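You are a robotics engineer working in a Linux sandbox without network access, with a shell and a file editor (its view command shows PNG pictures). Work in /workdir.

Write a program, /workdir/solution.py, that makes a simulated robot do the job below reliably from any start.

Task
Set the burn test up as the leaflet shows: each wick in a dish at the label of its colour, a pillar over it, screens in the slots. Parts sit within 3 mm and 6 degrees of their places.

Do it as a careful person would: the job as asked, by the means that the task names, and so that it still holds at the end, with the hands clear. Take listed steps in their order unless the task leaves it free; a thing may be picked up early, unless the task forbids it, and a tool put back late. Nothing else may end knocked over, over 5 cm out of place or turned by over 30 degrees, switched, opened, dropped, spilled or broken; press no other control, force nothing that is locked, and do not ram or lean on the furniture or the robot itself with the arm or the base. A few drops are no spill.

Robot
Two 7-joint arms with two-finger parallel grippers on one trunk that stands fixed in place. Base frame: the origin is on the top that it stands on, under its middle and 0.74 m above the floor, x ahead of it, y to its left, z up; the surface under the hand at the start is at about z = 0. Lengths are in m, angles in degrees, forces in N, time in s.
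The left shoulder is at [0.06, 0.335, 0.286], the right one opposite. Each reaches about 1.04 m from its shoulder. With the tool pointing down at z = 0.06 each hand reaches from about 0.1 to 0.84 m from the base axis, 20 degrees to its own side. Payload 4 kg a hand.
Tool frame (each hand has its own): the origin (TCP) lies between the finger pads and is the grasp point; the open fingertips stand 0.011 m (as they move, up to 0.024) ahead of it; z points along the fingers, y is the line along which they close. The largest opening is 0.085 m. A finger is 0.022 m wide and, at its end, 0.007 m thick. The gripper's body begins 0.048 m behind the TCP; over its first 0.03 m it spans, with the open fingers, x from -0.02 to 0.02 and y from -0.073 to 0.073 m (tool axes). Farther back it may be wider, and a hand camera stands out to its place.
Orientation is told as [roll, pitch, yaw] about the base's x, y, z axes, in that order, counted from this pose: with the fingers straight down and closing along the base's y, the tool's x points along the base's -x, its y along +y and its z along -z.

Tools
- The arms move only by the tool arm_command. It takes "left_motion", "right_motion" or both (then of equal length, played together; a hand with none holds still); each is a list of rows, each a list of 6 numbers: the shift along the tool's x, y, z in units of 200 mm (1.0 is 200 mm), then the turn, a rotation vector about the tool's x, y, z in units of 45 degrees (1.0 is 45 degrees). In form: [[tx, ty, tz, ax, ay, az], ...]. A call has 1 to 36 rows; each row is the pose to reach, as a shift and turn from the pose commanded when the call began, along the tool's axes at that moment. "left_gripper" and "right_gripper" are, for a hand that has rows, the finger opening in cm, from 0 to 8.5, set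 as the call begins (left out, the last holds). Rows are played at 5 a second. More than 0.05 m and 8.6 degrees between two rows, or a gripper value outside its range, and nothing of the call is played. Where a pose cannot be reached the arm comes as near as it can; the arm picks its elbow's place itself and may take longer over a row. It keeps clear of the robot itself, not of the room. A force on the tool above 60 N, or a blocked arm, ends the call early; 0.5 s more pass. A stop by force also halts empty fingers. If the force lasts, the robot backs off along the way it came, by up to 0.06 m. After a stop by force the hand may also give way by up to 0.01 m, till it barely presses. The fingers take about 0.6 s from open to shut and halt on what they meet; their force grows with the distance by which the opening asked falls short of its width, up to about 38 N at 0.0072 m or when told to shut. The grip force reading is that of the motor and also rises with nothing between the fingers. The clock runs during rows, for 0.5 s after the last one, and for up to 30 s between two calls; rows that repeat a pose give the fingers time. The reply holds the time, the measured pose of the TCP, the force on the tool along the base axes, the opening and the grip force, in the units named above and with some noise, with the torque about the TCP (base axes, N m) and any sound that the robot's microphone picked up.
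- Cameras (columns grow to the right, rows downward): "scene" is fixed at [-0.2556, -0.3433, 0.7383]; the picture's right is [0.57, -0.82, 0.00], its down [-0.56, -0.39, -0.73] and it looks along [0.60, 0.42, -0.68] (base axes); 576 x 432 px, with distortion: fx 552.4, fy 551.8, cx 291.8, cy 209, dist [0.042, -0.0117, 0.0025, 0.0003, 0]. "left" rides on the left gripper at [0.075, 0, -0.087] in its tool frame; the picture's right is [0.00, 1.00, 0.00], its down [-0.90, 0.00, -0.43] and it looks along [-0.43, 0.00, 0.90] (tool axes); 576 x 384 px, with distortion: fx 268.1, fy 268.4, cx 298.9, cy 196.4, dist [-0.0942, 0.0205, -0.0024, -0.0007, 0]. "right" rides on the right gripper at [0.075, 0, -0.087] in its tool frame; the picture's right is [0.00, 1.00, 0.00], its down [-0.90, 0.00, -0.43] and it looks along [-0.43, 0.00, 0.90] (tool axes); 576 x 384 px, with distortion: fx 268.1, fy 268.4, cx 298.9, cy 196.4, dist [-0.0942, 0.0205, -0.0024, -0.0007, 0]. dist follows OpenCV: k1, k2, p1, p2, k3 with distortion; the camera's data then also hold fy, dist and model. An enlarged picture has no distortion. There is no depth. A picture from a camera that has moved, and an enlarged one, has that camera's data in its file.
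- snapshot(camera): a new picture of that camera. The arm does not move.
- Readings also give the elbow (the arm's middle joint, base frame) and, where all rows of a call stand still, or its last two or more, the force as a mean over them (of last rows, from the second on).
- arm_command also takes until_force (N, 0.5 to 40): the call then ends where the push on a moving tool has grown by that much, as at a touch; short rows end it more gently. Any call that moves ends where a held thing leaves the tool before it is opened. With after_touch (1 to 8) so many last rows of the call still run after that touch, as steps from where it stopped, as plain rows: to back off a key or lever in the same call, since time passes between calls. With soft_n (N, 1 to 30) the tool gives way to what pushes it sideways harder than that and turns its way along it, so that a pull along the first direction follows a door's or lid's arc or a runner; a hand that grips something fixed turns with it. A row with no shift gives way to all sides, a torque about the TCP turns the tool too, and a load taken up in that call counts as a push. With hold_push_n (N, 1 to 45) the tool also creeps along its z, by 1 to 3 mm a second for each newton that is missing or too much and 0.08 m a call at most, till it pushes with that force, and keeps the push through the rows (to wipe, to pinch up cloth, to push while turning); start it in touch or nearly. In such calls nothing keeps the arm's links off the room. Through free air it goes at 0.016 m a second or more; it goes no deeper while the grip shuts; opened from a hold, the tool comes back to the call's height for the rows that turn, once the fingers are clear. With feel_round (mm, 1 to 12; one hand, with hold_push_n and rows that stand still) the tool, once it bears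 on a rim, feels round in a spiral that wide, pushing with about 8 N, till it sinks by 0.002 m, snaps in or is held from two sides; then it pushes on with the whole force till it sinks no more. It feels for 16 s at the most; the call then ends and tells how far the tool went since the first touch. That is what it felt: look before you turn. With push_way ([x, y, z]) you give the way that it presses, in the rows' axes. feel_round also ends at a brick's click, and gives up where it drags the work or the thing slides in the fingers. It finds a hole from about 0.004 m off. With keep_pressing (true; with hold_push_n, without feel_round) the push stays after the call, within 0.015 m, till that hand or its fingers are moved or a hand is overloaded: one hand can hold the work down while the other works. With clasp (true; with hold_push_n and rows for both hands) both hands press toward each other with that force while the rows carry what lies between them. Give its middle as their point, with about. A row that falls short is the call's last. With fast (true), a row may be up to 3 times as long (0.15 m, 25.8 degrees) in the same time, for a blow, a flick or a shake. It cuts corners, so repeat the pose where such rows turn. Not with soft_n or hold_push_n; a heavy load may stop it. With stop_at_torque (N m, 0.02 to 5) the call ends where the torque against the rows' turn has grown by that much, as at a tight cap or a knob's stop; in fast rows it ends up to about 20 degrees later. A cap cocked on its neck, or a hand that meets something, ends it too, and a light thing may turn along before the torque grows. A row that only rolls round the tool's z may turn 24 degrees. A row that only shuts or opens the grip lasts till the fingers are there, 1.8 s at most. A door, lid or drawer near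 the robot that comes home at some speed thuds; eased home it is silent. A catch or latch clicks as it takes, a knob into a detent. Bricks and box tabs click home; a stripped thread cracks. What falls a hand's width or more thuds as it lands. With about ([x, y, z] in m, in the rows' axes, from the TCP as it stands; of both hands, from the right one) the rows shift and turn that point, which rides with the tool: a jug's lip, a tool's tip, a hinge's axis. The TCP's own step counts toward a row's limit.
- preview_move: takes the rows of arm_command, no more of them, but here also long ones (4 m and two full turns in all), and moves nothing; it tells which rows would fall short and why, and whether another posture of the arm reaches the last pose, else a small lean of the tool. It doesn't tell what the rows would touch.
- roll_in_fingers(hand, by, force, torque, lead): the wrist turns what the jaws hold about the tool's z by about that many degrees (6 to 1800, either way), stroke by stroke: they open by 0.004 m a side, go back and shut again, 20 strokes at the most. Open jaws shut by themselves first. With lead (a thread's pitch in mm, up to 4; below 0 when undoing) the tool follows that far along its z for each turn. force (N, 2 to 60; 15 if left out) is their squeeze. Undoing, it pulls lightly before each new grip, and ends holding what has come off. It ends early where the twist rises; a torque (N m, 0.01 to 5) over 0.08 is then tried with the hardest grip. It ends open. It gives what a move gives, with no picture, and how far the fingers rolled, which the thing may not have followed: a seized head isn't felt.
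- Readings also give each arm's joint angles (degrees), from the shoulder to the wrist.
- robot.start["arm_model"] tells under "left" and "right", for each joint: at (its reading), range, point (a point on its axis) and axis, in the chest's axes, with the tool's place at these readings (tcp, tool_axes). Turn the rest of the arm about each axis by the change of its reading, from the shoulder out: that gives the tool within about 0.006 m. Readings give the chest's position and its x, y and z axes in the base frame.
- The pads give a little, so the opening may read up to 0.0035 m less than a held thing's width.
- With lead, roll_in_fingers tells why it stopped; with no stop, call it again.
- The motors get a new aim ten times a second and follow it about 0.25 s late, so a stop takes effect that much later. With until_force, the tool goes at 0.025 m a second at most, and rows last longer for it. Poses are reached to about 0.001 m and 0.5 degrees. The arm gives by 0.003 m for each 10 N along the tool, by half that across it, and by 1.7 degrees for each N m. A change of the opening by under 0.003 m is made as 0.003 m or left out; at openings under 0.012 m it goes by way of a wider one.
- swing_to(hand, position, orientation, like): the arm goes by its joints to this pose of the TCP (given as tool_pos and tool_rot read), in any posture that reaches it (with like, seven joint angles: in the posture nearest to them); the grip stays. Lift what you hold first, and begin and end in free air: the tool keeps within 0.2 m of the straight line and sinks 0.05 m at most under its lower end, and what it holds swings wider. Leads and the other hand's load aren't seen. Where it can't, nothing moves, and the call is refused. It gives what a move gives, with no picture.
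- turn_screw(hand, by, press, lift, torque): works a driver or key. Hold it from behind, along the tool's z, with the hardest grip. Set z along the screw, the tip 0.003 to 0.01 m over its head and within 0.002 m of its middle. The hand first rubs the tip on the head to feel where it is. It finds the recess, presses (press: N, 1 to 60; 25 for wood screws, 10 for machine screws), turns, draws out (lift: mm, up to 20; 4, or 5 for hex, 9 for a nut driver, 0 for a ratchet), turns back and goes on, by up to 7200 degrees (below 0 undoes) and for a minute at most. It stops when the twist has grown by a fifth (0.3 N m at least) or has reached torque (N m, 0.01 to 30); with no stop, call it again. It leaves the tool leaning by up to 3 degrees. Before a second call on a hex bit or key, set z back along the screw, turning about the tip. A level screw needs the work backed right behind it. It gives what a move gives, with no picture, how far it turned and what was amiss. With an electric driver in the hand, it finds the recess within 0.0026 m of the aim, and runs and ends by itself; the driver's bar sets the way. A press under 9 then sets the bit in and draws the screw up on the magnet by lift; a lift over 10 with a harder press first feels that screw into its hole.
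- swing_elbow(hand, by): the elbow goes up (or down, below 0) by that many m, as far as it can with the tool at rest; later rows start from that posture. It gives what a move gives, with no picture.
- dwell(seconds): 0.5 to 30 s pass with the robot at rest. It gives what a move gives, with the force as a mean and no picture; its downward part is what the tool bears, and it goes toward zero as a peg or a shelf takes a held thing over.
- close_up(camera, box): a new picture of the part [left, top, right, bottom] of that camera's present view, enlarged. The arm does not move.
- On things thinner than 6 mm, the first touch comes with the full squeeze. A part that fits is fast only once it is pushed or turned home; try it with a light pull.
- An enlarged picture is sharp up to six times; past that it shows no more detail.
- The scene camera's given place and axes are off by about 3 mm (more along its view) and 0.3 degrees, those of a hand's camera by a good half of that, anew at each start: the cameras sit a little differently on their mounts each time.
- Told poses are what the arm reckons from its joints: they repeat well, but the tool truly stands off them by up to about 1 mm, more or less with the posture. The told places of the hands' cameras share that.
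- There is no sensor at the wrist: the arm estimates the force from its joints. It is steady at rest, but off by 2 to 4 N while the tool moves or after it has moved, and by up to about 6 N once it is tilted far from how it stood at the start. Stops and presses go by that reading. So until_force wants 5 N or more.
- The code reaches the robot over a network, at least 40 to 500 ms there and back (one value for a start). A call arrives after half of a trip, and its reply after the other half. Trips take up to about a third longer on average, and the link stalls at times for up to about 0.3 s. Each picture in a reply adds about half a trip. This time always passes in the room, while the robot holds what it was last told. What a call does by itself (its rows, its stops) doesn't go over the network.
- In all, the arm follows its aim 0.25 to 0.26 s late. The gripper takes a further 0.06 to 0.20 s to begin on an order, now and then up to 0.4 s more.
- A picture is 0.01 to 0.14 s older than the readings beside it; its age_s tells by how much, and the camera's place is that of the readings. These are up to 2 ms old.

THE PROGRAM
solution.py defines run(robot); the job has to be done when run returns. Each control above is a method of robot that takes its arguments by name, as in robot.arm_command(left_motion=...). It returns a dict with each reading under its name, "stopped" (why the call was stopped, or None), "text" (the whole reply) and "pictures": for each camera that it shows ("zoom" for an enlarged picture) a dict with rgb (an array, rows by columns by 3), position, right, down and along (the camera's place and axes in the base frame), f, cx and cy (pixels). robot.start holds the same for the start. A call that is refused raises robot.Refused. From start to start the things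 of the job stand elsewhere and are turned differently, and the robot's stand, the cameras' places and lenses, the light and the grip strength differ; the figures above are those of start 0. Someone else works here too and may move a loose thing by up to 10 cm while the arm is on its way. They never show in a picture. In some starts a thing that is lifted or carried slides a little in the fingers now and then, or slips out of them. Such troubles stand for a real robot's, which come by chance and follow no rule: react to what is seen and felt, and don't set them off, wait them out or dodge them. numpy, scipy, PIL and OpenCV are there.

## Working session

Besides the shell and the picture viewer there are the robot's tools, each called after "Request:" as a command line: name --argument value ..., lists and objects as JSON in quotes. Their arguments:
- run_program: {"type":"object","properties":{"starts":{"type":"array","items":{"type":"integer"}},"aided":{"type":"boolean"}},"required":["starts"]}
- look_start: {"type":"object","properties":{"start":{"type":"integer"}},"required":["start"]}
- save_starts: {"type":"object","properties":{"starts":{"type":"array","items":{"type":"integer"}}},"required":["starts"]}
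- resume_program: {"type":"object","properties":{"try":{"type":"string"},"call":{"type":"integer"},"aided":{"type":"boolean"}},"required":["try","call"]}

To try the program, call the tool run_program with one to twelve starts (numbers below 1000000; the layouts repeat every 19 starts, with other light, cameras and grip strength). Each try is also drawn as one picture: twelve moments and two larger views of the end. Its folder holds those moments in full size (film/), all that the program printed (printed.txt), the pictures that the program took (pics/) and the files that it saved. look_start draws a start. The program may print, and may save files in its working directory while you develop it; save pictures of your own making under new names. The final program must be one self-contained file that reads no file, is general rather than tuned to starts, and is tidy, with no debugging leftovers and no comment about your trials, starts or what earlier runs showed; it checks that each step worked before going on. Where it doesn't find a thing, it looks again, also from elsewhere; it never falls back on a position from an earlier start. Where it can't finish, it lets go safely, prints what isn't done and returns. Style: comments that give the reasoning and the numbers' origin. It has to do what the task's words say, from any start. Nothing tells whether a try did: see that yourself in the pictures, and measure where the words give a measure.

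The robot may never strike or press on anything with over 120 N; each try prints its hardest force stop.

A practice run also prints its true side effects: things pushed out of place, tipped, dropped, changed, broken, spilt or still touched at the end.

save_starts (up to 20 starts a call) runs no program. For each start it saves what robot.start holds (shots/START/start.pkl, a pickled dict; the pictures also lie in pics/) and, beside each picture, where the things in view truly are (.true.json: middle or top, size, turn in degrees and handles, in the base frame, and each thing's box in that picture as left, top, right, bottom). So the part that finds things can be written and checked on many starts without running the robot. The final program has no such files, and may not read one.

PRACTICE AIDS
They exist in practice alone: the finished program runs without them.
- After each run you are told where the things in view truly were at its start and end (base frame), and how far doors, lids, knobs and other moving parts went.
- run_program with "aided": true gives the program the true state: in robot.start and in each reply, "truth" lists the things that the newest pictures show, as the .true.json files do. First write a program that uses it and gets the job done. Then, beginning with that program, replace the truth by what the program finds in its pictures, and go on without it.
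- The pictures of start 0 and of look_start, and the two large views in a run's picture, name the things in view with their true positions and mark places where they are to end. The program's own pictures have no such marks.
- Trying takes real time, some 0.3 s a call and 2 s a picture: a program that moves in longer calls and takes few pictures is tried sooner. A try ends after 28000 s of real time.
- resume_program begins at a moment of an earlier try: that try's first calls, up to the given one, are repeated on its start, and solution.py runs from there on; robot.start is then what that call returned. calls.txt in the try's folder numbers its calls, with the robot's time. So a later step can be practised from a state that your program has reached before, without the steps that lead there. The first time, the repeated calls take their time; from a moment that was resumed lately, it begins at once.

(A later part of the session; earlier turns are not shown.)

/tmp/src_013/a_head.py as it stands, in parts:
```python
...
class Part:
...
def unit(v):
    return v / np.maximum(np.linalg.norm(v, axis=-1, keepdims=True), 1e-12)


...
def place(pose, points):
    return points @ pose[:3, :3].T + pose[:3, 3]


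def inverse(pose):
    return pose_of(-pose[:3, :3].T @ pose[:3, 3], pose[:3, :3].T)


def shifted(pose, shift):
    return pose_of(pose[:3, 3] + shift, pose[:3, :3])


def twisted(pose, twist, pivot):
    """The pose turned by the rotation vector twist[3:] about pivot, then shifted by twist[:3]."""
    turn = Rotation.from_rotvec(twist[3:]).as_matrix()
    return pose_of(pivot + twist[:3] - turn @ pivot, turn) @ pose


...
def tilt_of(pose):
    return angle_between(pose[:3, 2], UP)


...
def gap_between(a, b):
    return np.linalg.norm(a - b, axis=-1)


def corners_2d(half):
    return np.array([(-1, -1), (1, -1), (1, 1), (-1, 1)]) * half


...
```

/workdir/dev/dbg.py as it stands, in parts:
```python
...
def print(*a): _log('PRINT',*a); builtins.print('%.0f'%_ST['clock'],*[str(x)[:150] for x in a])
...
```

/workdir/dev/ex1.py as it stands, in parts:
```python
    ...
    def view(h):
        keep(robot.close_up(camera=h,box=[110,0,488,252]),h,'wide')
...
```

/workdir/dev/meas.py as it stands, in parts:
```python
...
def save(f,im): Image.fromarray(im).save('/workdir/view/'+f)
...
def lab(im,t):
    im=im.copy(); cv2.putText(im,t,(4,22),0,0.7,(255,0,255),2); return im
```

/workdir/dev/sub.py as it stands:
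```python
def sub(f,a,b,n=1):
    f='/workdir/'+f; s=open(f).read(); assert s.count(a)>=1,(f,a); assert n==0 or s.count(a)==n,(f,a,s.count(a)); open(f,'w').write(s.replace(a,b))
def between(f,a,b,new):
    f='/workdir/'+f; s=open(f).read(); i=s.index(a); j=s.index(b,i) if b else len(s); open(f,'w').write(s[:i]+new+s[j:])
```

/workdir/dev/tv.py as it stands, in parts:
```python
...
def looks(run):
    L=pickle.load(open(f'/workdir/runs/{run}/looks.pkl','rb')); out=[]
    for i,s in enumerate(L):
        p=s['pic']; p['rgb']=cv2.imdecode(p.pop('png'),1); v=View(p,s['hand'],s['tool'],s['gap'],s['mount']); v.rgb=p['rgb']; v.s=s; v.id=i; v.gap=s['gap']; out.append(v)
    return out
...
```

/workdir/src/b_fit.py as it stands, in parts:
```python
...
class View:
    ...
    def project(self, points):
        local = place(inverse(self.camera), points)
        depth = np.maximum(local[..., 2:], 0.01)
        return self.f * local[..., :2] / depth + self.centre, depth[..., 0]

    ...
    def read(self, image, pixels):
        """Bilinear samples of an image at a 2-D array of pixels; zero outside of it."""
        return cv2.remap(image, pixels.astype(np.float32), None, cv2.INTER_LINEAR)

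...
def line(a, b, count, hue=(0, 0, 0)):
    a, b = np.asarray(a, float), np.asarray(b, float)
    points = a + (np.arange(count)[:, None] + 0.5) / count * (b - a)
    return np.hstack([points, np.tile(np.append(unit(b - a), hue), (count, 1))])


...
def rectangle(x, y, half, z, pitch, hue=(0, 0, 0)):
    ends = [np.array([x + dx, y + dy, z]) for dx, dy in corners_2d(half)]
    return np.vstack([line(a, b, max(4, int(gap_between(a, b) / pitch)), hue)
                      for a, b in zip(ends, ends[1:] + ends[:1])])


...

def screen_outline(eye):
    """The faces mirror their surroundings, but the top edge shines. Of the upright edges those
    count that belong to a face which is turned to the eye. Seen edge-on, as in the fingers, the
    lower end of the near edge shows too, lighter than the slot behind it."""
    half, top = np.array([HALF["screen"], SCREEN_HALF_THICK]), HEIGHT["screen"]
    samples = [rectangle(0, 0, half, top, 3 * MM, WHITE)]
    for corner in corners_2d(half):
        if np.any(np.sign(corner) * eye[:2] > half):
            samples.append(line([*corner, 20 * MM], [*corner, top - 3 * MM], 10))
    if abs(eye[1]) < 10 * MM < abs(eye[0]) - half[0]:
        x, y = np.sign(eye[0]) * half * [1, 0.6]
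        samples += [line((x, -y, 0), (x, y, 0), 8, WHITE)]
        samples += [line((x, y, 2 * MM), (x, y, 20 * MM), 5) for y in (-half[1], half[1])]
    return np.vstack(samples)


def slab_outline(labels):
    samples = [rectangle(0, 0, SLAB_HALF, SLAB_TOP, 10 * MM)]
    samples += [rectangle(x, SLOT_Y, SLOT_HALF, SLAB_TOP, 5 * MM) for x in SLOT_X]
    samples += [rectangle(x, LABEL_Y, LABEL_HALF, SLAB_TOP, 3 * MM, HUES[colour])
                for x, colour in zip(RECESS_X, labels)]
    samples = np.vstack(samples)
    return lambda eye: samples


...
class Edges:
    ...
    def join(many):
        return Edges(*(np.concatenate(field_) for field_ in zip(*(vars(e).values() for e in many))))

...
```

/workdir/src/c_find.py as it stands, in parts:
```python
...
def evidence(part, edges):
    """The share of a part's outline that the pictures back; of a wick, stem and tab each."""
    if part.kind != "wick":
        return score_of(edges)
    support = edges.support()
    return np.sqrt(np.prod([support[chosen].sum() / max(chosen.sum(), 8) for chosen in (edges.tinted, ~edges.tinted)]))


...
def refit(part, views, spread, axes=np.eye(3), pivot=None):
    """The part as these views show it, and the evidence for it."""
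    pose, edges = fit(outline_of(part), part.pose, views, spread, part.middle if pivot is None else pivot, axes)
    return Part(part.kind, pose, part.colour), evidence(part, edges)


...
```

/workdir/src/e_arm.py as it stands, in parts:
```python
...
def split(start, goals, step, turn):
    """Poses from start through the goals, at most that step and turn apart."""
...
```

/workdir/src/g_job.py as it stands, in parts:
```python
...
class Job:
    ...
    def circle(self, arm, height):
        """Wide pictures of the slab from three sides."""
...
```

View /workdir/view/a.png

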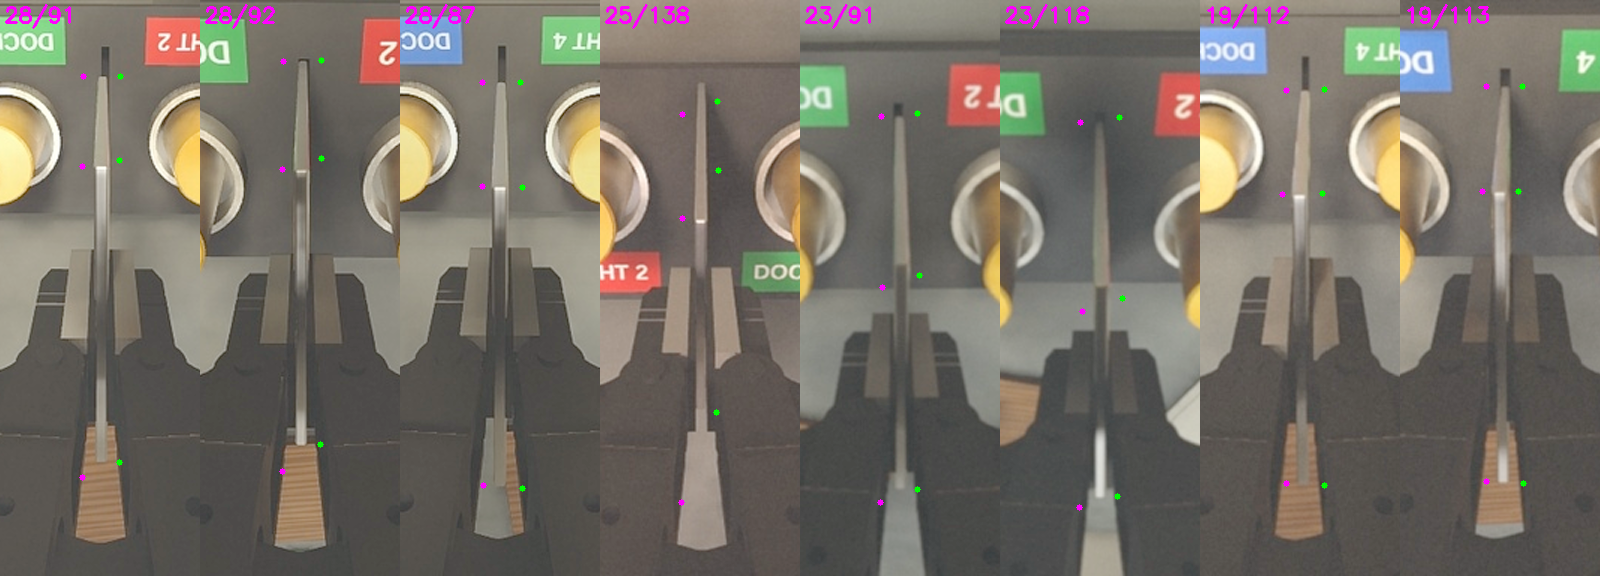

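```bash
cd /workdir; cat > dev/tslide.py <<'E'
# how well does the in-hand measure recover from slides? usage: tslide.py kind
exec(open('/workdir/dev/tv.py').read())
np.set_printoptions(precision=1,suppress=True,linewidth=200)
kind=sys.argv[1]; rng=np.random.default_rng(1); res={}
for run in sorted(glob.glob('/workdir/runs/01[45]_*')):
    V=[v for v in looks(run.split('/')[-1]) if v.gap<0.07 and v.s['fits'] and v.s['fits'][-1][0]==kind][:6]
    for v in V:
        k,col,P0,P1,sp,a=v.s['fits'][-1]
        key={'dish':'drip dish','wick':col+' test wick','pillar':'pillar','screen':'draught'}[kind]
        t=min([t for t in v.s['truth'] if key in t['name']],key=lambda t:gap_between(np.array(t['centre']),place(P1,UP*HEIGHT[kind]/2)))
        Q=shifted(P1,np.array(t['centre'])-place(P1,UP*HEIGHT[kind]/2)); pivot=place(v.tool,PAD_HALF*UP)
        for s in (0,5,10,15):
            d=v.tool[:3,:3]@np.array([rng.normal()*0.7+0.3*s*rng.normal(),0,0])*MM+UP*s*MM; d-=v.tool[:3,1]*(d@v.tool[:3,1])
            G=twisted(Q,np.append(d,v.tool[:3,1]*np.radians(rng.normal()*(1+0.4*s))),pivot)
            p,sc=in_fingers(Part(kind,G,col),v)
            e=place(inverse(v.tool),p.middle)-place(inverse(v.tool),np.array(t['centre']))
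            res.setdefault(s,[]).append((np.abs(e).max()*1000,abs(tilt_of(p.pose)-t['tilt']),sc))
            if len(sys.argv)>2 and np.abs(e).max()>0.002: print(run[-8:],v.id,s,e*1000,'%.1f/%s %.2f'%(tilt_of(p.pose),t['tilt'],sc))
for s,r in res.items():
    r=np.array(r); print(kind,s,len(r),'median %.1f p90 %.1f >2.5mm: %d, of these scored>.4: %d'%(np.median(r[:,0]),np.percentile(r[:,0],90),(r[:,0]>2.5).sum(),((r[:,0]>2.5)&(r[:,2]>0.4)).sum()),'tilt p90 %.1f'%np.percentile(r[:,1],90),'score min %.2f'%r[r[:,0]<2.5,2].min())
E
cat >> src/c_find.py <<'E'


def in_fingers(part, view):
    return refit(part, [view], (2, 0.4, 2, 0.5, 5, 0.5), view.tool[:3, :3], place(view.tool, PAD_HALF * UP))
E
(python3 dev/tslide.py screen; python3 dev/tslide.py dish) > /tmp/o1 & python3 dev/tslide.py wick; python3 dev/tslide.py pillar; wait; cat /tmp/o1
```

```text
wick 0 84 median 0.6 p90 1.0 >2.5mm: 0, of these scored>.4: 0 tilt p90 1.2 score min 0.22
wick 5 84 median 3.9 p90 4.9 >2.5mm: 72, of these scored>.4: 64 tilt p90 5.2 score min 0.51
pillar 0 84 median 0.8 p90 1.1 >2.5mm: 0, of these scored>.4: 0 tilt p90 0.9 score min 0.66
pillar 5 84 median 0.5 p90 1.0 >2.5mm: 2, of these scored>.4: 2 tilt p90 1.6 score min 0.53
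screen 0 70 median 0.7 p90 1.1 >2.5mm: 0, of these scored>.4: 0 tilt p90 0.5 score min 0.50
dish 0 84 median 0.7 p90 1.1 >2.5mm: 0, of these scored>.4: 0 tilt p90 0.6 score min 0.35
dish 5 84 median 0.7 p90 1.2 >2.5mm: 7, of these scored>.4: 7 tilt p90 0.6 score min 0.67
dish 10 84 median 7.1 p90 10.3 >2.5mm: 80, of these scored>.4: 49 tilt p90 9.3 score min 0.49Traceback (most recent call last):
  File "/workdir/dev/tslide.py", line 20, in <module>
    r=np.array(r); print(kind,s,len(r),'median %.1f p90 %.1f >2.5mm: %d, of these scored>.4: %d'%(np.median(r[:,0]),np.percentile(r[:,0],90),(r[:,0]>2.5).sum(),((r[:,0]>2.5)&(r[:,2]>0.4)).sum()),'tilt p90 %.1f'%np.percentile(r[:,1],90),'score min %.2f'%r[r[:,0]<2.5,2].min())
                                                                                                                                                                                                                                                             ~~~~~~~~~~~~~~~~~~~^^
    return umr_minimum(a, axis, None, out, keepdims, initial, where)
ValueError: zero-size array to reduction operation minimum which has no identity
Traceback (most recent call last):
  File "/workdir/dev/tslide.py", line 20, in <module>
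    r=np.array(r); print(kind,s,len(r),'median %.1f p90 %.1f >2.5mm: %d, of these scored>.4: %d'%(np.median(r[:,0]),np.percentile(r[:,0],90),(r[:,0]>2.5).sum(),((r[:,0]>2.5)&(r[:,2]>0.4)).sum()),'tilt p90 %.1f'%np.percentile(r[:,1],90),'score min %.2f'%r[r[:,0]<2.5,2].min())
                                                                                                                                                                                                                                                             ~~~~~~~~~~~~~~~~~~~^^
ValueError: zero-size array to reduction operation minimum which has no identity
Traceback (most recent call last):
  File "/workdir/dev/tslide.py", line 20, in <module>
    r=np.array(r); print(kind,s,len(r),'median %.1f p90 %.1f >2.5mm: %d, of these scored>.4: %d'%(np.median(r[:,0]),np.percentile(r[:,0],90),(r[:,0]>2.5).sum(),((r[:,0]>2.5)&(r[:,2]>0.4)).sum()),'tilt p90 %.1f'%np.percentile(r[:,1],90),'score min %.2f'%r[r[:,0]<2.5,2].min())
                                                                                                                                                                                                                                                             ~~~~~~~~~~~~~~~~~~~^^
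ValueError: zero-size array to reduction operation minimum which has no identity
Traceback (most recent call last):
  File "/workdir/dev/tslide.py", line 20, in <module>
    r=np.array(r); print(kind,s,len(r),'median %.1f p90 %.1f >2.5mm: %d, of these scored>.4: %d'%(np.median(r[:,0]),np.percentile(r[:,0],90),(r[:,0]>2.5).sum(),((r[:,0]>2.5)&(r[:,2]>0.4)).sum()),'tilt p90 %.1f'%np.percentile(r[:,1],90),'score min %.2f'%r[r[:,0]<2.5,2].min())
                                                                                                                                                                                                                                                             ~~~~~~~~~~~~~~~~~~~^^
ValueError: zero-size array to reduction operation minimum which has no identity
```

```bash
cd /workdir; python3 - <<'E'
exec(open('dev/sub.py').read())
between('src/b_fit.py','def screen_outline(eye):','def slab_outline','''def screen_outline(eye):
    """The faces mirror their surroundings, but the top edge shines. Of the upright edges those
    count that belong to a face which is turned to the eye. Seen edge-on, as in the fingers, only
    the three corners in sight tell where it is in its plane, so they get many samples."""
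    half, top = np.array([HALF["screen"], SCREEN_HALF_THICK]), HEIGHT["screen"]
    if abs(eye[1]) < 10 * MM < abs(eye[0]) - half[0]:
        x, y = np.sign(eye[0]) * half
        samples = [line((x, -0.6 * y, 0), (x, 0.6 * y, 0), 10, WHITE)]
        samples += [line((end, -0.6 * y, top), (end, 0.6 * y, top), 10) for end in (x, -x)]
        for side in (y, -y):
            samples += [line((x, side, 0), (x, side, top), 16), line((x, side, top), (-x, side, top), 16)]
        return np.vstack(samples)
    samples = [rectangle(0, 0, half, top, 3 * MM, WHITE)]
    for corner in corners_2d(half):
        if np.any(np.sign(corner) * eye[:2] > half):
            samples.append(line([*corner, 20 * MM], [*corner, top - 3 * MM], 10))
    return np.vstack(samples)


''')
s=open('src/c_find.py').read(); s=s[:s.index('def in_fingers')]
s+='''def in_fingers(part, view):
    """A held part as the view shows it, and the evidence. It can only have slid or turned in the
    plane of the pads, and mostly slides down. Each 10 mm of that has to gain 0.03 in evidence."""
    axes, pads = view.tool[:3, :3], place(view.tool, PAD_HALF * UP)
    down = unit(axes[:, 1] * axes[2, 1] - UP)
    fits = [refit(Part(part.kind, shifted(part.pose, slide * down), part.colour), [view], (2, 0.4, 1.5, 0.5, 4, 0.5), axes, pads)
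            for slide in np.arange(0, 20, 2.5) * MM]
    return max(fits, key=lambda entry: entry[1] - 3 * gap_between(entry[0].middle, part.middle))
'''
open('src/c_find.py','w').write(s)
sub('dev/tslide.py',"r[r[:,0]<2.5,2].min()","r[r[:,0]<2.5,2].min(initial=1)")
E
(python3 dev/tslide.py screen; python3 dev/tslide.py dish) > /tmp/o1 & python3 dev/tslide.py wick; python3 dev/tslide.py pillar; wait; cat /tmp/o1
```

```text
wick 0 84 median 0.7 p90 2.3 >2.5mm: 6, of these scored>.4: 6 tilt p90 1.1 score min 0.57
wick 5 84 median 0.8 p90 2.3 >2.5mm: 5, of these scored>.4: 5 tilt p90 1.6 score min 0.58
wick 10 84 median 1.8 p90 4.5 >2.5mm: 21, of these scored>.4: 20 tilt p90 3.0 score min 0.54
wick 15 84 median 2.3 p90 7.6 >2.5mm: 36, of these scored>.4: 30 tilt p90 9.2 score min 0.52
pillar 0 84 median 0.8 p90 1.2 >2.5mm: 0, of these scored>.4: 0 tilt p90 0.8 score min 0.60
pillar 5 84 median 0.8 p90 1.1 >2.5mm: 0, of these scored>.4: 0 tilt p90 0.8 score min 0.63
pillar 10 84 median 0.8 p90 1.3 >2.5mm: 1, of these scored>.4: 0 tilt p90 1.2 score min 0.63
pillar 15 84 median 0.9 p90 3.8 >2.5mm: 18, of these scored>.4: 16 tilt p90 6.7 score min 0.55
screen 0 70 median 1.0 p90 3.7 >2.5mm: 8, of these scored>.4: 8 tilt p90 0.5 score min 0.63
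screen 5 70 median 1.1 p90 4.2 >2.5mm: 11, of these scored>.4: 11 tilt p90 0.7 score min 0.63
screen 10 70 median 1.2 p90 6.4 >2.5mm: 23, of these scored>.4: 23 tilt p90 1.6 score min 0.63
screen 15 70 median 3.2 p90 13.4 >2.5mm: 40, of these scored>.4: 40 tilt p90 10.3 score min 0.63
dish 0 84 median 0.7 p90 1.1 >2.5mm: 0, of these scored>.4: 0 tilt p90 0.5 score min 0.68
dish 5 84 median 0.6 p90 1.2 >2.5mm: 0, of these scored>.4: 0 tilt p90 0.5 score min 0.68
dish 10 84 median 0.7 p90 1.2 >2.5mm: 1, of these scored>.4: 0 tilt p90 0.5 score min 0.68
dish 15 84 median 0.7 p90 4.2 >2.5mm: 11, of these scored>.4: 8 tilt p90 8.9 score min 0.52
```

```bash
cd /workdir; cat > /tmp/a.py <<'E'
exec(open('/workdir/dev/tv.py').read())
ims=[]
for r in ('015_start19','015_start20','015_start23','015_start25','015_start27'):
    V=[v for v in looks(r) if v.gap<0.07 and v.s['fits'] and v.s['fits'][-1][0]=='wick']
    for v in (V[1],V[-1]):
        k,col,P0,P1,sp,a=v.s['fits'][-1]
        im=cv2.resize(v.rgb,None,fx=1.8,fy=1.8,interpolation=cv2.INTER_CUBIC); im=(255*(im/255)**0.7).astype(np.uint8)
        for p in v.project(place(P1,np.array([[0,0,0],[0,0,.068]])))[0]: cv2.circle(im,(int(p[0]*1.8+50),int(p[1]*1.8)),3,(255,0,255),-1)
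        u=int(v.project(P1[:3,3])[0][0]*1.8)
        ims.append(lab(np.ascontiguousarray(im[:,u-80:u+80]),r[-2:]+'/%d'%v.id)); print(v.f)
save('a.png',np.hstack([cv2.resize(i,(160,ims[0].shape[0])) for i in ims]))
E
python3 /tmp/a.py
```

```text
403.0
417.8
359.8
343.7
361.0
351.6
367.0
413.2
363.6
345.4
```

View /workdir/view/a.png

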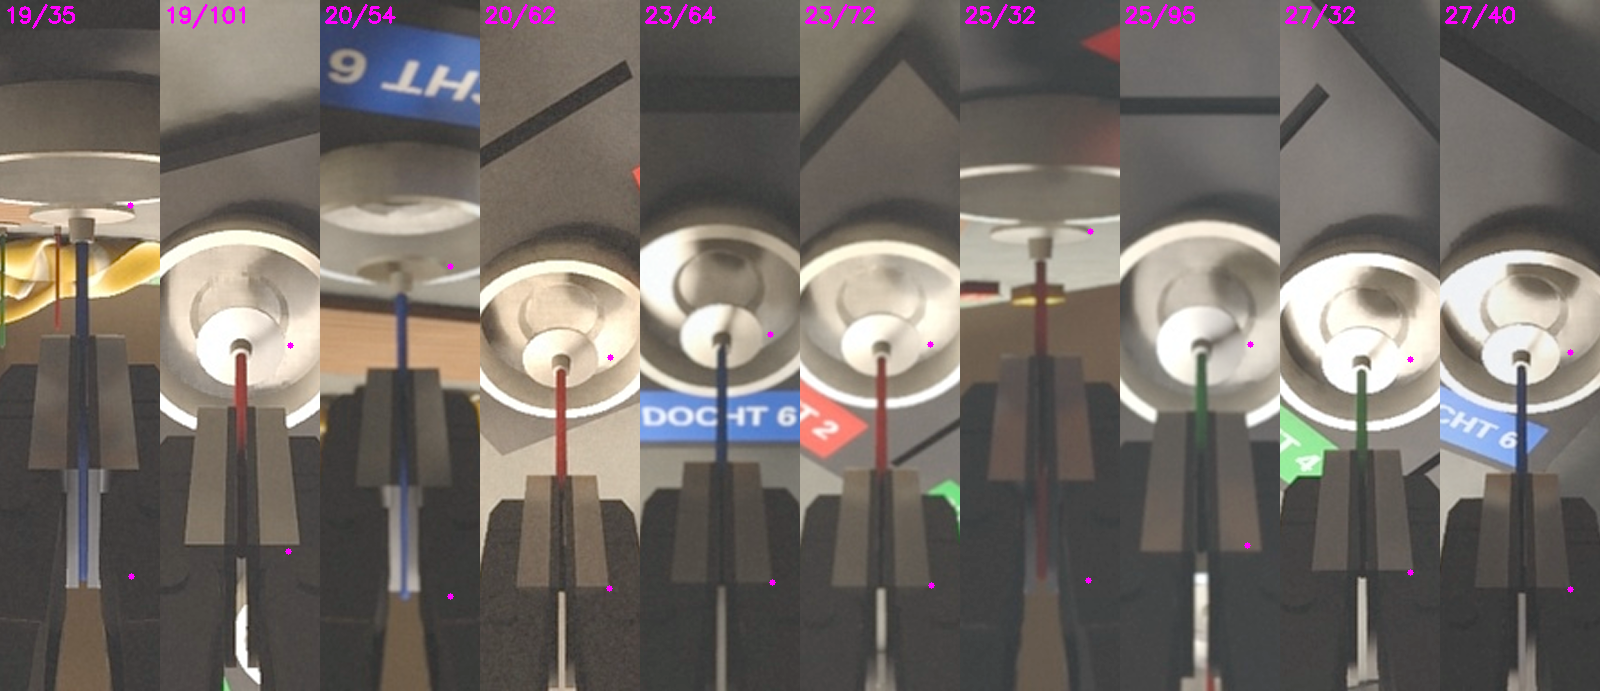

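```bash
cd /workdir; cat > /tmp/a.py <<'E'
exec(open('/workdir/dev/tv.py').read())
np.set_printoptions(precision=2,suppress=True,linewidth=220)
kind='screen'
for run in sorted(glob.glob('/workdir/runs/01[45]_*')):
    V=[v for v in looks(run.split('/')[-1]) if v.gap<0.07 and v.s['fits'] and v.s['fits'][-1][0]==kind][:4]
    for v in V:
        k,col,P0,P1,sp,a=v.s['fits'][-1]
        t=min([t for t in v.s['truth'] if 'draught' in t['name']],key=lambda t:gap_between(np.array(t['centre']),place(P1,UP*HEIGHT[kind]/2)))
        part=Part(kind,P0); axes,pads=v.tool[:3,:3],place(v.tool,PAD_HALF*UP)
        fits=[refit(Part(kind,shifted(P0,-s*MM*UP)),[v],(2,.4,1.5,.5,4,.5),axes,pads) for s in (0,2.5,5,7.5,10,15)]
        print(run[-8:],v.id,' '.join('%.2f/%4.1f,%4.1f'%(sc,*((p.middle-t['centre'])@axes*1000)[[0,2]]) for p,sc in fits))
E
python3 /tmp/a.py
```

```text
_start18 60 0.89/-0.7, 0.8 0.88/-0.8, 1.2 0.81/-2.1, 6.2 0.81/-2.8, 8.4 0.82/-3.4,10.7 0.80/-4.6,15.3
_start18 61 0.88/-0.6, 0.5 0.87/-0.7, 0.8 0.82/-2.0, 5.6 0.81/-2.6, 7.9 0.75/-1.1,11.5 0.72/-1.5,15.4
_start18 64 0.93/-0.7, 0.9 0.91/-1.1, 1.1 0.85/-2.0, 6.7 0.85/-2.2, 7.1 0.71/-1.4,11.5 0.65/-1.1,16.6
_start18 65 0.91/-0.6, 0.2 0.91/-0.7, 0.4 0.79/-1.5, 3.9 0.67/ 0.5, 8.0 0.67/ 0.2, 9.8 0.67/ 0.6,15.1
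4_start7 55 0.91/ 0.0, 1.0 0.90/-0.1, 1.2 0.81/-1.3, 6.0 0.81/-1.9, 8.0 0.81/-2.6,10.3 0.69/-1.8,17.3
4_start7 56 0.88/ 0.2, 1.2 0.86/ 0.1, 1.7 0.84/-1.4, 7.3 0.87/-2.0, 9.3 0.73/-0.6, 8.9 0.68/-0.6,16.0
4_start7 59 0.83/-1.1, 0.9 0.81/-1.2, 1.2 0.72/-2.4, 5.8 0.70/-3.0, 8.0 0.69/-3.7,10.4 0.58/-3.0,15.9
4_start7 60 0.81/-0.6, 0.5 0.80/-0.7, 0.8 0.71/-1.7, 4.8 0.70/-2.3, 7.0 0.57/-0.5,10.4 0.58/-1.5,15.0
_start19 112 0.90/-0.6, 0.9 0.87/-1.2, 1.3 0.78/-2.1, 6.2 0.77/-2.7, 8.3 0.76/-3.5,11.0 0.66/-2.5,16.7
_start19 113 0.89/-0.3, 0.8 0.89/-0.4, 1.0 0.77/-1.5, 5.1 0.79/-2.1, 7.2 0.76/-1.0,11.0 0.67/-0.5,16.3
_start19 116 0.91/-0.3, 1.3 0.84/-1.1, 4.3 0.84/-1.7, 6.3 0.84/-2.4, 8.6 0.72/-1.1,12.0 0.72/-2.2,16.9
_start19 117 0.88/-0.5, 1.2 0.87/-0.7, 1.6 0.82/-1.7, 5.2 0.83/-2.4, 7.9 0.71/-1.2,10.8 0.68/-1.0,15.8
_start20 77 0.91/-0.5, 1.0 0.89/-0.6, 1.3 0.78/-1.9, 5.8 0.79/-2.7, 8.4 0.79/-3.4,10.7 0.69/-2.4,16.1
_start20 78 0.91/-0.6, 1.0 0.90/-0.7, 1.2 0.90/-2.3, 6.9 0.90/-2.4, 7.2 0.69/-1.0,10.0 0.67/-1.0,16.3
_start20 81 0.91/-0.4, 0.3 0.89/-1.0, 0.7 0.81/-1.9, 5.6 0.81/-2.6, 7.9 0.82/-3.2,10.0 0.68/-2.4,16.0
_start20 82 0.90/-1.4, 1.3 0.90/-1.5, 1.5 0.88/-3.3, 7.6 0.89/-3.4, 7.9 0.65/-1.9,10.9 0.66/-1.8,16.2
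_start21 111 0.84/-0.2, 0.7 0.86/-0.3, 1.0 0.85/-0.9, 1.7 0.82/-1.6, 5.7 0.80/-2.2, 7.8 0.80/-3.5,12.7
_start21 112 0.88/-1.1, 0.4 0.89/-1.3, 0.8 0.88/-1.8, 2.8 0.86/-2.6, 5.7 0.80/-3.1, 7.5 0.70/-1.2,15.2
_start21 113 0.83/-0.9, 0.8 0.81/-2.0, 5.1 0.86/-2.3, 6.0 0.86/-2.4, 6.2 0.69/-1.2,10.8 0.73/-1.4,15.5
_start21 114 0.84/-0.4, 0.9 0.81/-1.0, 3.1 0.87/-1.8, 6.2 0.86/-1.9, 6.5 0.67/-0.7,10.9 0.70/-0.6,15.5
_start22 105 0.84/ 0.1, 1.3 0.84/-0.5, 3.4 0.82/-0.7, 4.0 0.80/-1.8, 9.1 0.80/-2.1, 9.9 0.77/-3.5,15.1
_start22 106 0.89/ 0.7, 0.3 0.85/ 0.2, 2.1 0.81/-0.8, 5.7 0.80/-1.0, 6.5 0.65/ 0.1,10.7 0.66/-0.0,15.4
_start22 109 0.86/ 0.6, 0.7 0.84/ 0.0, 1.3 0.81/-0.7, 5.3 0.79/-1.5, 7.9 0.80/-2.1,10.1 0.77/-3.3,14.4
_start22 110 0.89/-0.6, 1.7 0.89/-0.8, 2.2 0.85/-1.5, 4.8 0.85/-2.2, 7.1 0.71/-0.7,10.6 0.70/-0.8,15.2
_start23 87 0.91/-0.2, 0.5 0.90/-0.4, 0.8 0.79/-1.7, 5.5 0.79/-2.3, 7.8 0.78/-2.9, 9.9 0.67/-2.3,15.5
_start23 88 0.89/-0.4, 0.4 0.89/-0.5, 0.6 0.83/-2.1, 6.5 0.84/-2.3, 7.0 0.63/-0.6,10.5 0.65/-0.8,15.2
_start23 91 0.78/ 1.2,-4.1 0.89/ 0.1, 0.6 0.90/ 0.0, 0.9 0.89/-0.1, 1.2 0.82/-1.0, 5.2 0.83/-1.6, 7.9
_start23 92 0.76/ 1.2,-4.9 0.84/ 0.0, 0.6 0.86/-0.1, 0.9 0.86/-0.2, 1.2 0.84/-0.4, 1.5 0.62/ 0.9,10.3
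_start24 71 0.91/-0.0, 0.6 0.90/-0.5, 1.1 0.82/-1.6, 6.5 0.82/-2.3, 8.9 0.82/-2.7,10.4 0.74/-2.1,17.0
_start24 72 0.91/-1.0, 1.4 0.90/-1.1, 1.6 0.89/-1.2, 1.8 0.78/-2.7, 7.5 0.78/-1.1,11.2 0.67/-1.9,15.7
_start24 75 0.88/-0.0,-2.7 0.92/-0.8, 1.0 0.93/-0.9, 1.2 0.92/-1.0, 1.4 0.81/-2.0, 6.3 0.79/-1.1,11.2
_start24 76 0.85/-0.1,-2.2 0.91/-0.7, 0.7 0.91/-0.8, 0.9 0.90/-0.9, 1.1 0.67/-0.1, 7.2 0.67/-0.0,11.8
_start25 110 0.85/-1.1, 4.1 0.87/-1.2, 4.3 0.87/-1.3, 4.7 0.78/-2.3, 8.6 0.79/-2.9,10.6 0.79/-4.2,15.6
_start25 111 0.81/-1.2, 0.7 0.82/-1.7, 2.5 0.80/-2.3, 4.8 0.81/-3.0, 7.4 0.64/-1.5,10.8 0.66/-2.0,15.3
_start25 130 0.90/-0.1, 1.0 0.85/-1.1, 4.8 0.85/-1.3, 5.2 0.82/-2.1, 8.5 0.80/-2.5,11.0 0.71/-1.7,16.2
_start25 131 0.85/-0.4, 1.4 0.86/-0.9, 1.8 0.77/-1.4, 5.0 0.76/-2.0, 7.5 0.64/-0.9,10.5 0.67/-0.6,16.4
_start27 55 0.85/-1.4, 1.3 0.83/-1.7, 1.9 0.80/-2.7, 5.8 0.79/-3.4, 8.3 0.79/-4.0,10.5 0.68/-3.2,16.0
_start27 56 0.89/-1.1, 1.3 0.89/-1.2, 1.5 0.82/-2.0, 5.6 0.81/-2.7, 8.3 0.72/-1.1,10.9 0.64/ 1.0,16.6
_start27 59 0.91/-0.7, 1.6 0.91/-0.8, 1.9 0.80/-1.9, 5.9 0.80/-2.5, 7.9 0.81/-3.2,10.6 0.82/-4.5,15.0
_start27 60 0.91/-1.1, 1.5 0.90/-1.2, 1.6 0.80/-2.3, 5.8 0.82/-3.0, 8.5 0.78/-1.7,10.8 0.70/-1.6,16.8
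_start28 87 0.89/-0.3, 1.1 0.88/-0.7, 1.5 0.80/-1.6, 6.1 0.81/-2.2, 8.2 0.79/-2.8,10.6 0.68/-2.1,16.2
_start28 88 0.94/-0.8, 0.9 0.93/-0.9, 1.2 0.85/-1.8, 4.8 0.81/-1.0, 9.5 0.77/-1.2,10.2 0.67/-1.1,15.4
_start28 91 0.86/ 0.6,-4.7 0.88/ 0.3,-3.5 0.91/-0.8, 1.0 0.92/-0.9, 1.3 0.90/-1.0, 1.5 0.81/-3.0, 9.4
_start28 92 0.84/ 1.0,-9.9 0.84/ 0.7,-8.5 0.86/ 0.3,-5.4 0.86/-0.1,-3.8 0.91/-1.1, 0.9 0.68/-4.4, 3.7
_start29 122 0.92/ 0.2, 1.4 0.87/-0.5, 3.9 0.85/-1.2, 6.2 0.83/-1.8, 8.4 0.82/-2.5,10.7 0.73/-2.1,16.1
_start29 123 0.88/-0.6, 1.3 0.84/-1.2, 3.6 0.85/-1.9, 5.7 0.81/-0.5, 7.7 0.75/-1.0,11.3 0.74/-1.2,16.0
_start29 126 0.81/ 0.3, 0.6 0.77/ 0.1, 3.2 0.77/-0.5, 5.3 0.77/-1.0, 7.4 0.62/ 0.7,11.2 0.63/ 0.4,16.2
_start29 127 0.68/ 0.6, 0.8 0.68/ 0.1, 2.9 0.68/-0.4, 4.8 0.52/ 1.2, 8.3 0.53/ 1.6,10.9 0.51/ 1.5,15.5
```

```bash
cd /workdir; python3 - <<'E'
s=open('src/c_find.py').read(); s=s[:s.index('def in_fingers')]
s+='''def in_fingers(part, view):
    """A held part as the view shows it, and the evidence. It can only have slid or turned in the
    plane of the pads. A slide goes downward; it is rare, so it has to fit clearly better."""
    axes, pads = view.tool[:3, :3], place(view.tool, PAD_HALF * UP)
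    down = unit(axes[:, 1] * axes[2, 1] - UP)
    stayed, *slid = [refit(Part(part.kind, shifted(part.pose, slide * down), part.colour), [view],
                           (2, 0.4, 1.5, 0.5, 4, 0.5), axes, pads) for slide in np.arange(0, 20, 2.5) * MM]
    best = max(slid, key=lambda entry: entry[1])
    return best if best[1] > stayed[1] + 0.04 else stayed
'''
open('src/c_find.py','w').write(s)
E
(python3 dev/tslide.py screen; python3 dev/tslide.py dish) > /tmp/o1 & python3 dev/tslide.py wick v | grep -v " 5 \[\| 10 \[\| 15 \["; python3 dev/tslide.py pillar; wait; cat /tmp/o1
```

```text
_start20 61 0 [ 0.4 -1.   2.7] 1.5/1 0.79
_start25 32 0 [4.6 0.9 5.1] 8.3/1 0.41
_start29 83 0 [-1.1 -0.3  2.6] 3.3/4 0.79
_start29 84 0 [-1.  -0.2  2.5] 3.1/3 0.77
wick 0 84 median 0.6 p90 1.1 >2.5mm: 4, of these scored>.4: 4 tilt p90 1.0 score min 0.56
wick 5 84 median 1.4 p90 3.6 >2.5mm: 14, of these scored>.4: 14 tilt p90 2.7 score min 0.58
wick 10 84 median 2.1 p90 4.7 >2.5mm: 24, of these scored>.4: 23 tilt p90 3.3 score min 0.54
wick 15 84 median 2.4 p90 9.0 >2.5mm: 39, of these scored>.4: 33 tilt p90 9.3 score min 0.52
pillar 0 84 median 0.7 p90 1.0 >2.5mm: 0, of these scored>.4: 0 tilt p90 0.8 score min 0.60
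pillar 5 84 median 0.8 p90 1.1 >2.5mm: 0, of these scored>.4: 0 tilt p90 0.9 score min 0.63
pillar 10 84 median 0.8 p90 1.3 >2.5mm: 1, of these scored>.4: 0 tilt p90 1.1 score min 0.63
pillar 15 84 median 0.9 p90 3.8 >2.5mm: 18, of these scored>.4: 16 tilt p90 6.7 score min 0.55
screen 0 70 median 0.9 p90 2.1 >2.5mm: 7, of these scored>.4: 7 tilt p90 0.5 score min 0.63
screen 5 70 median 1.5 p90 5.5 >2.5mm: 30, of these scored>.4: 30 tilt p90 0.8 score min 0.63
screen 10 70 median 1.3 p90 9.7 >2.5mm: 24, of these scored>.4: 24 tilt p90 3.9 score min 0.63
screen 15 70 median 2.8 p90 14.4 >2.5mm: 37, of these scored>.4: 37 tilt p90 10.3 score min 0.63
dish 0 84 median 0.7 p90 1.1 >2.5mm: 0, of these scored>.4: 0 tilt p90 0.5 score min 0.68
dish 5 84 median 0.7 p90 1.2 >2.5mm: 0, of these scored>.4: 0 tilt p90 0.7 score min 0.67
dish 10 84 median 0.7 p90 1.2 >2.5mm: 1, of these scored>.4: 0 tilt p90 0.5 score min 0.68
dish 15 84 median 0.7 p90 4.2 >2.5mm: 11, of these scored>.4: 8 tilt p90 8.9 score min 0.52
```

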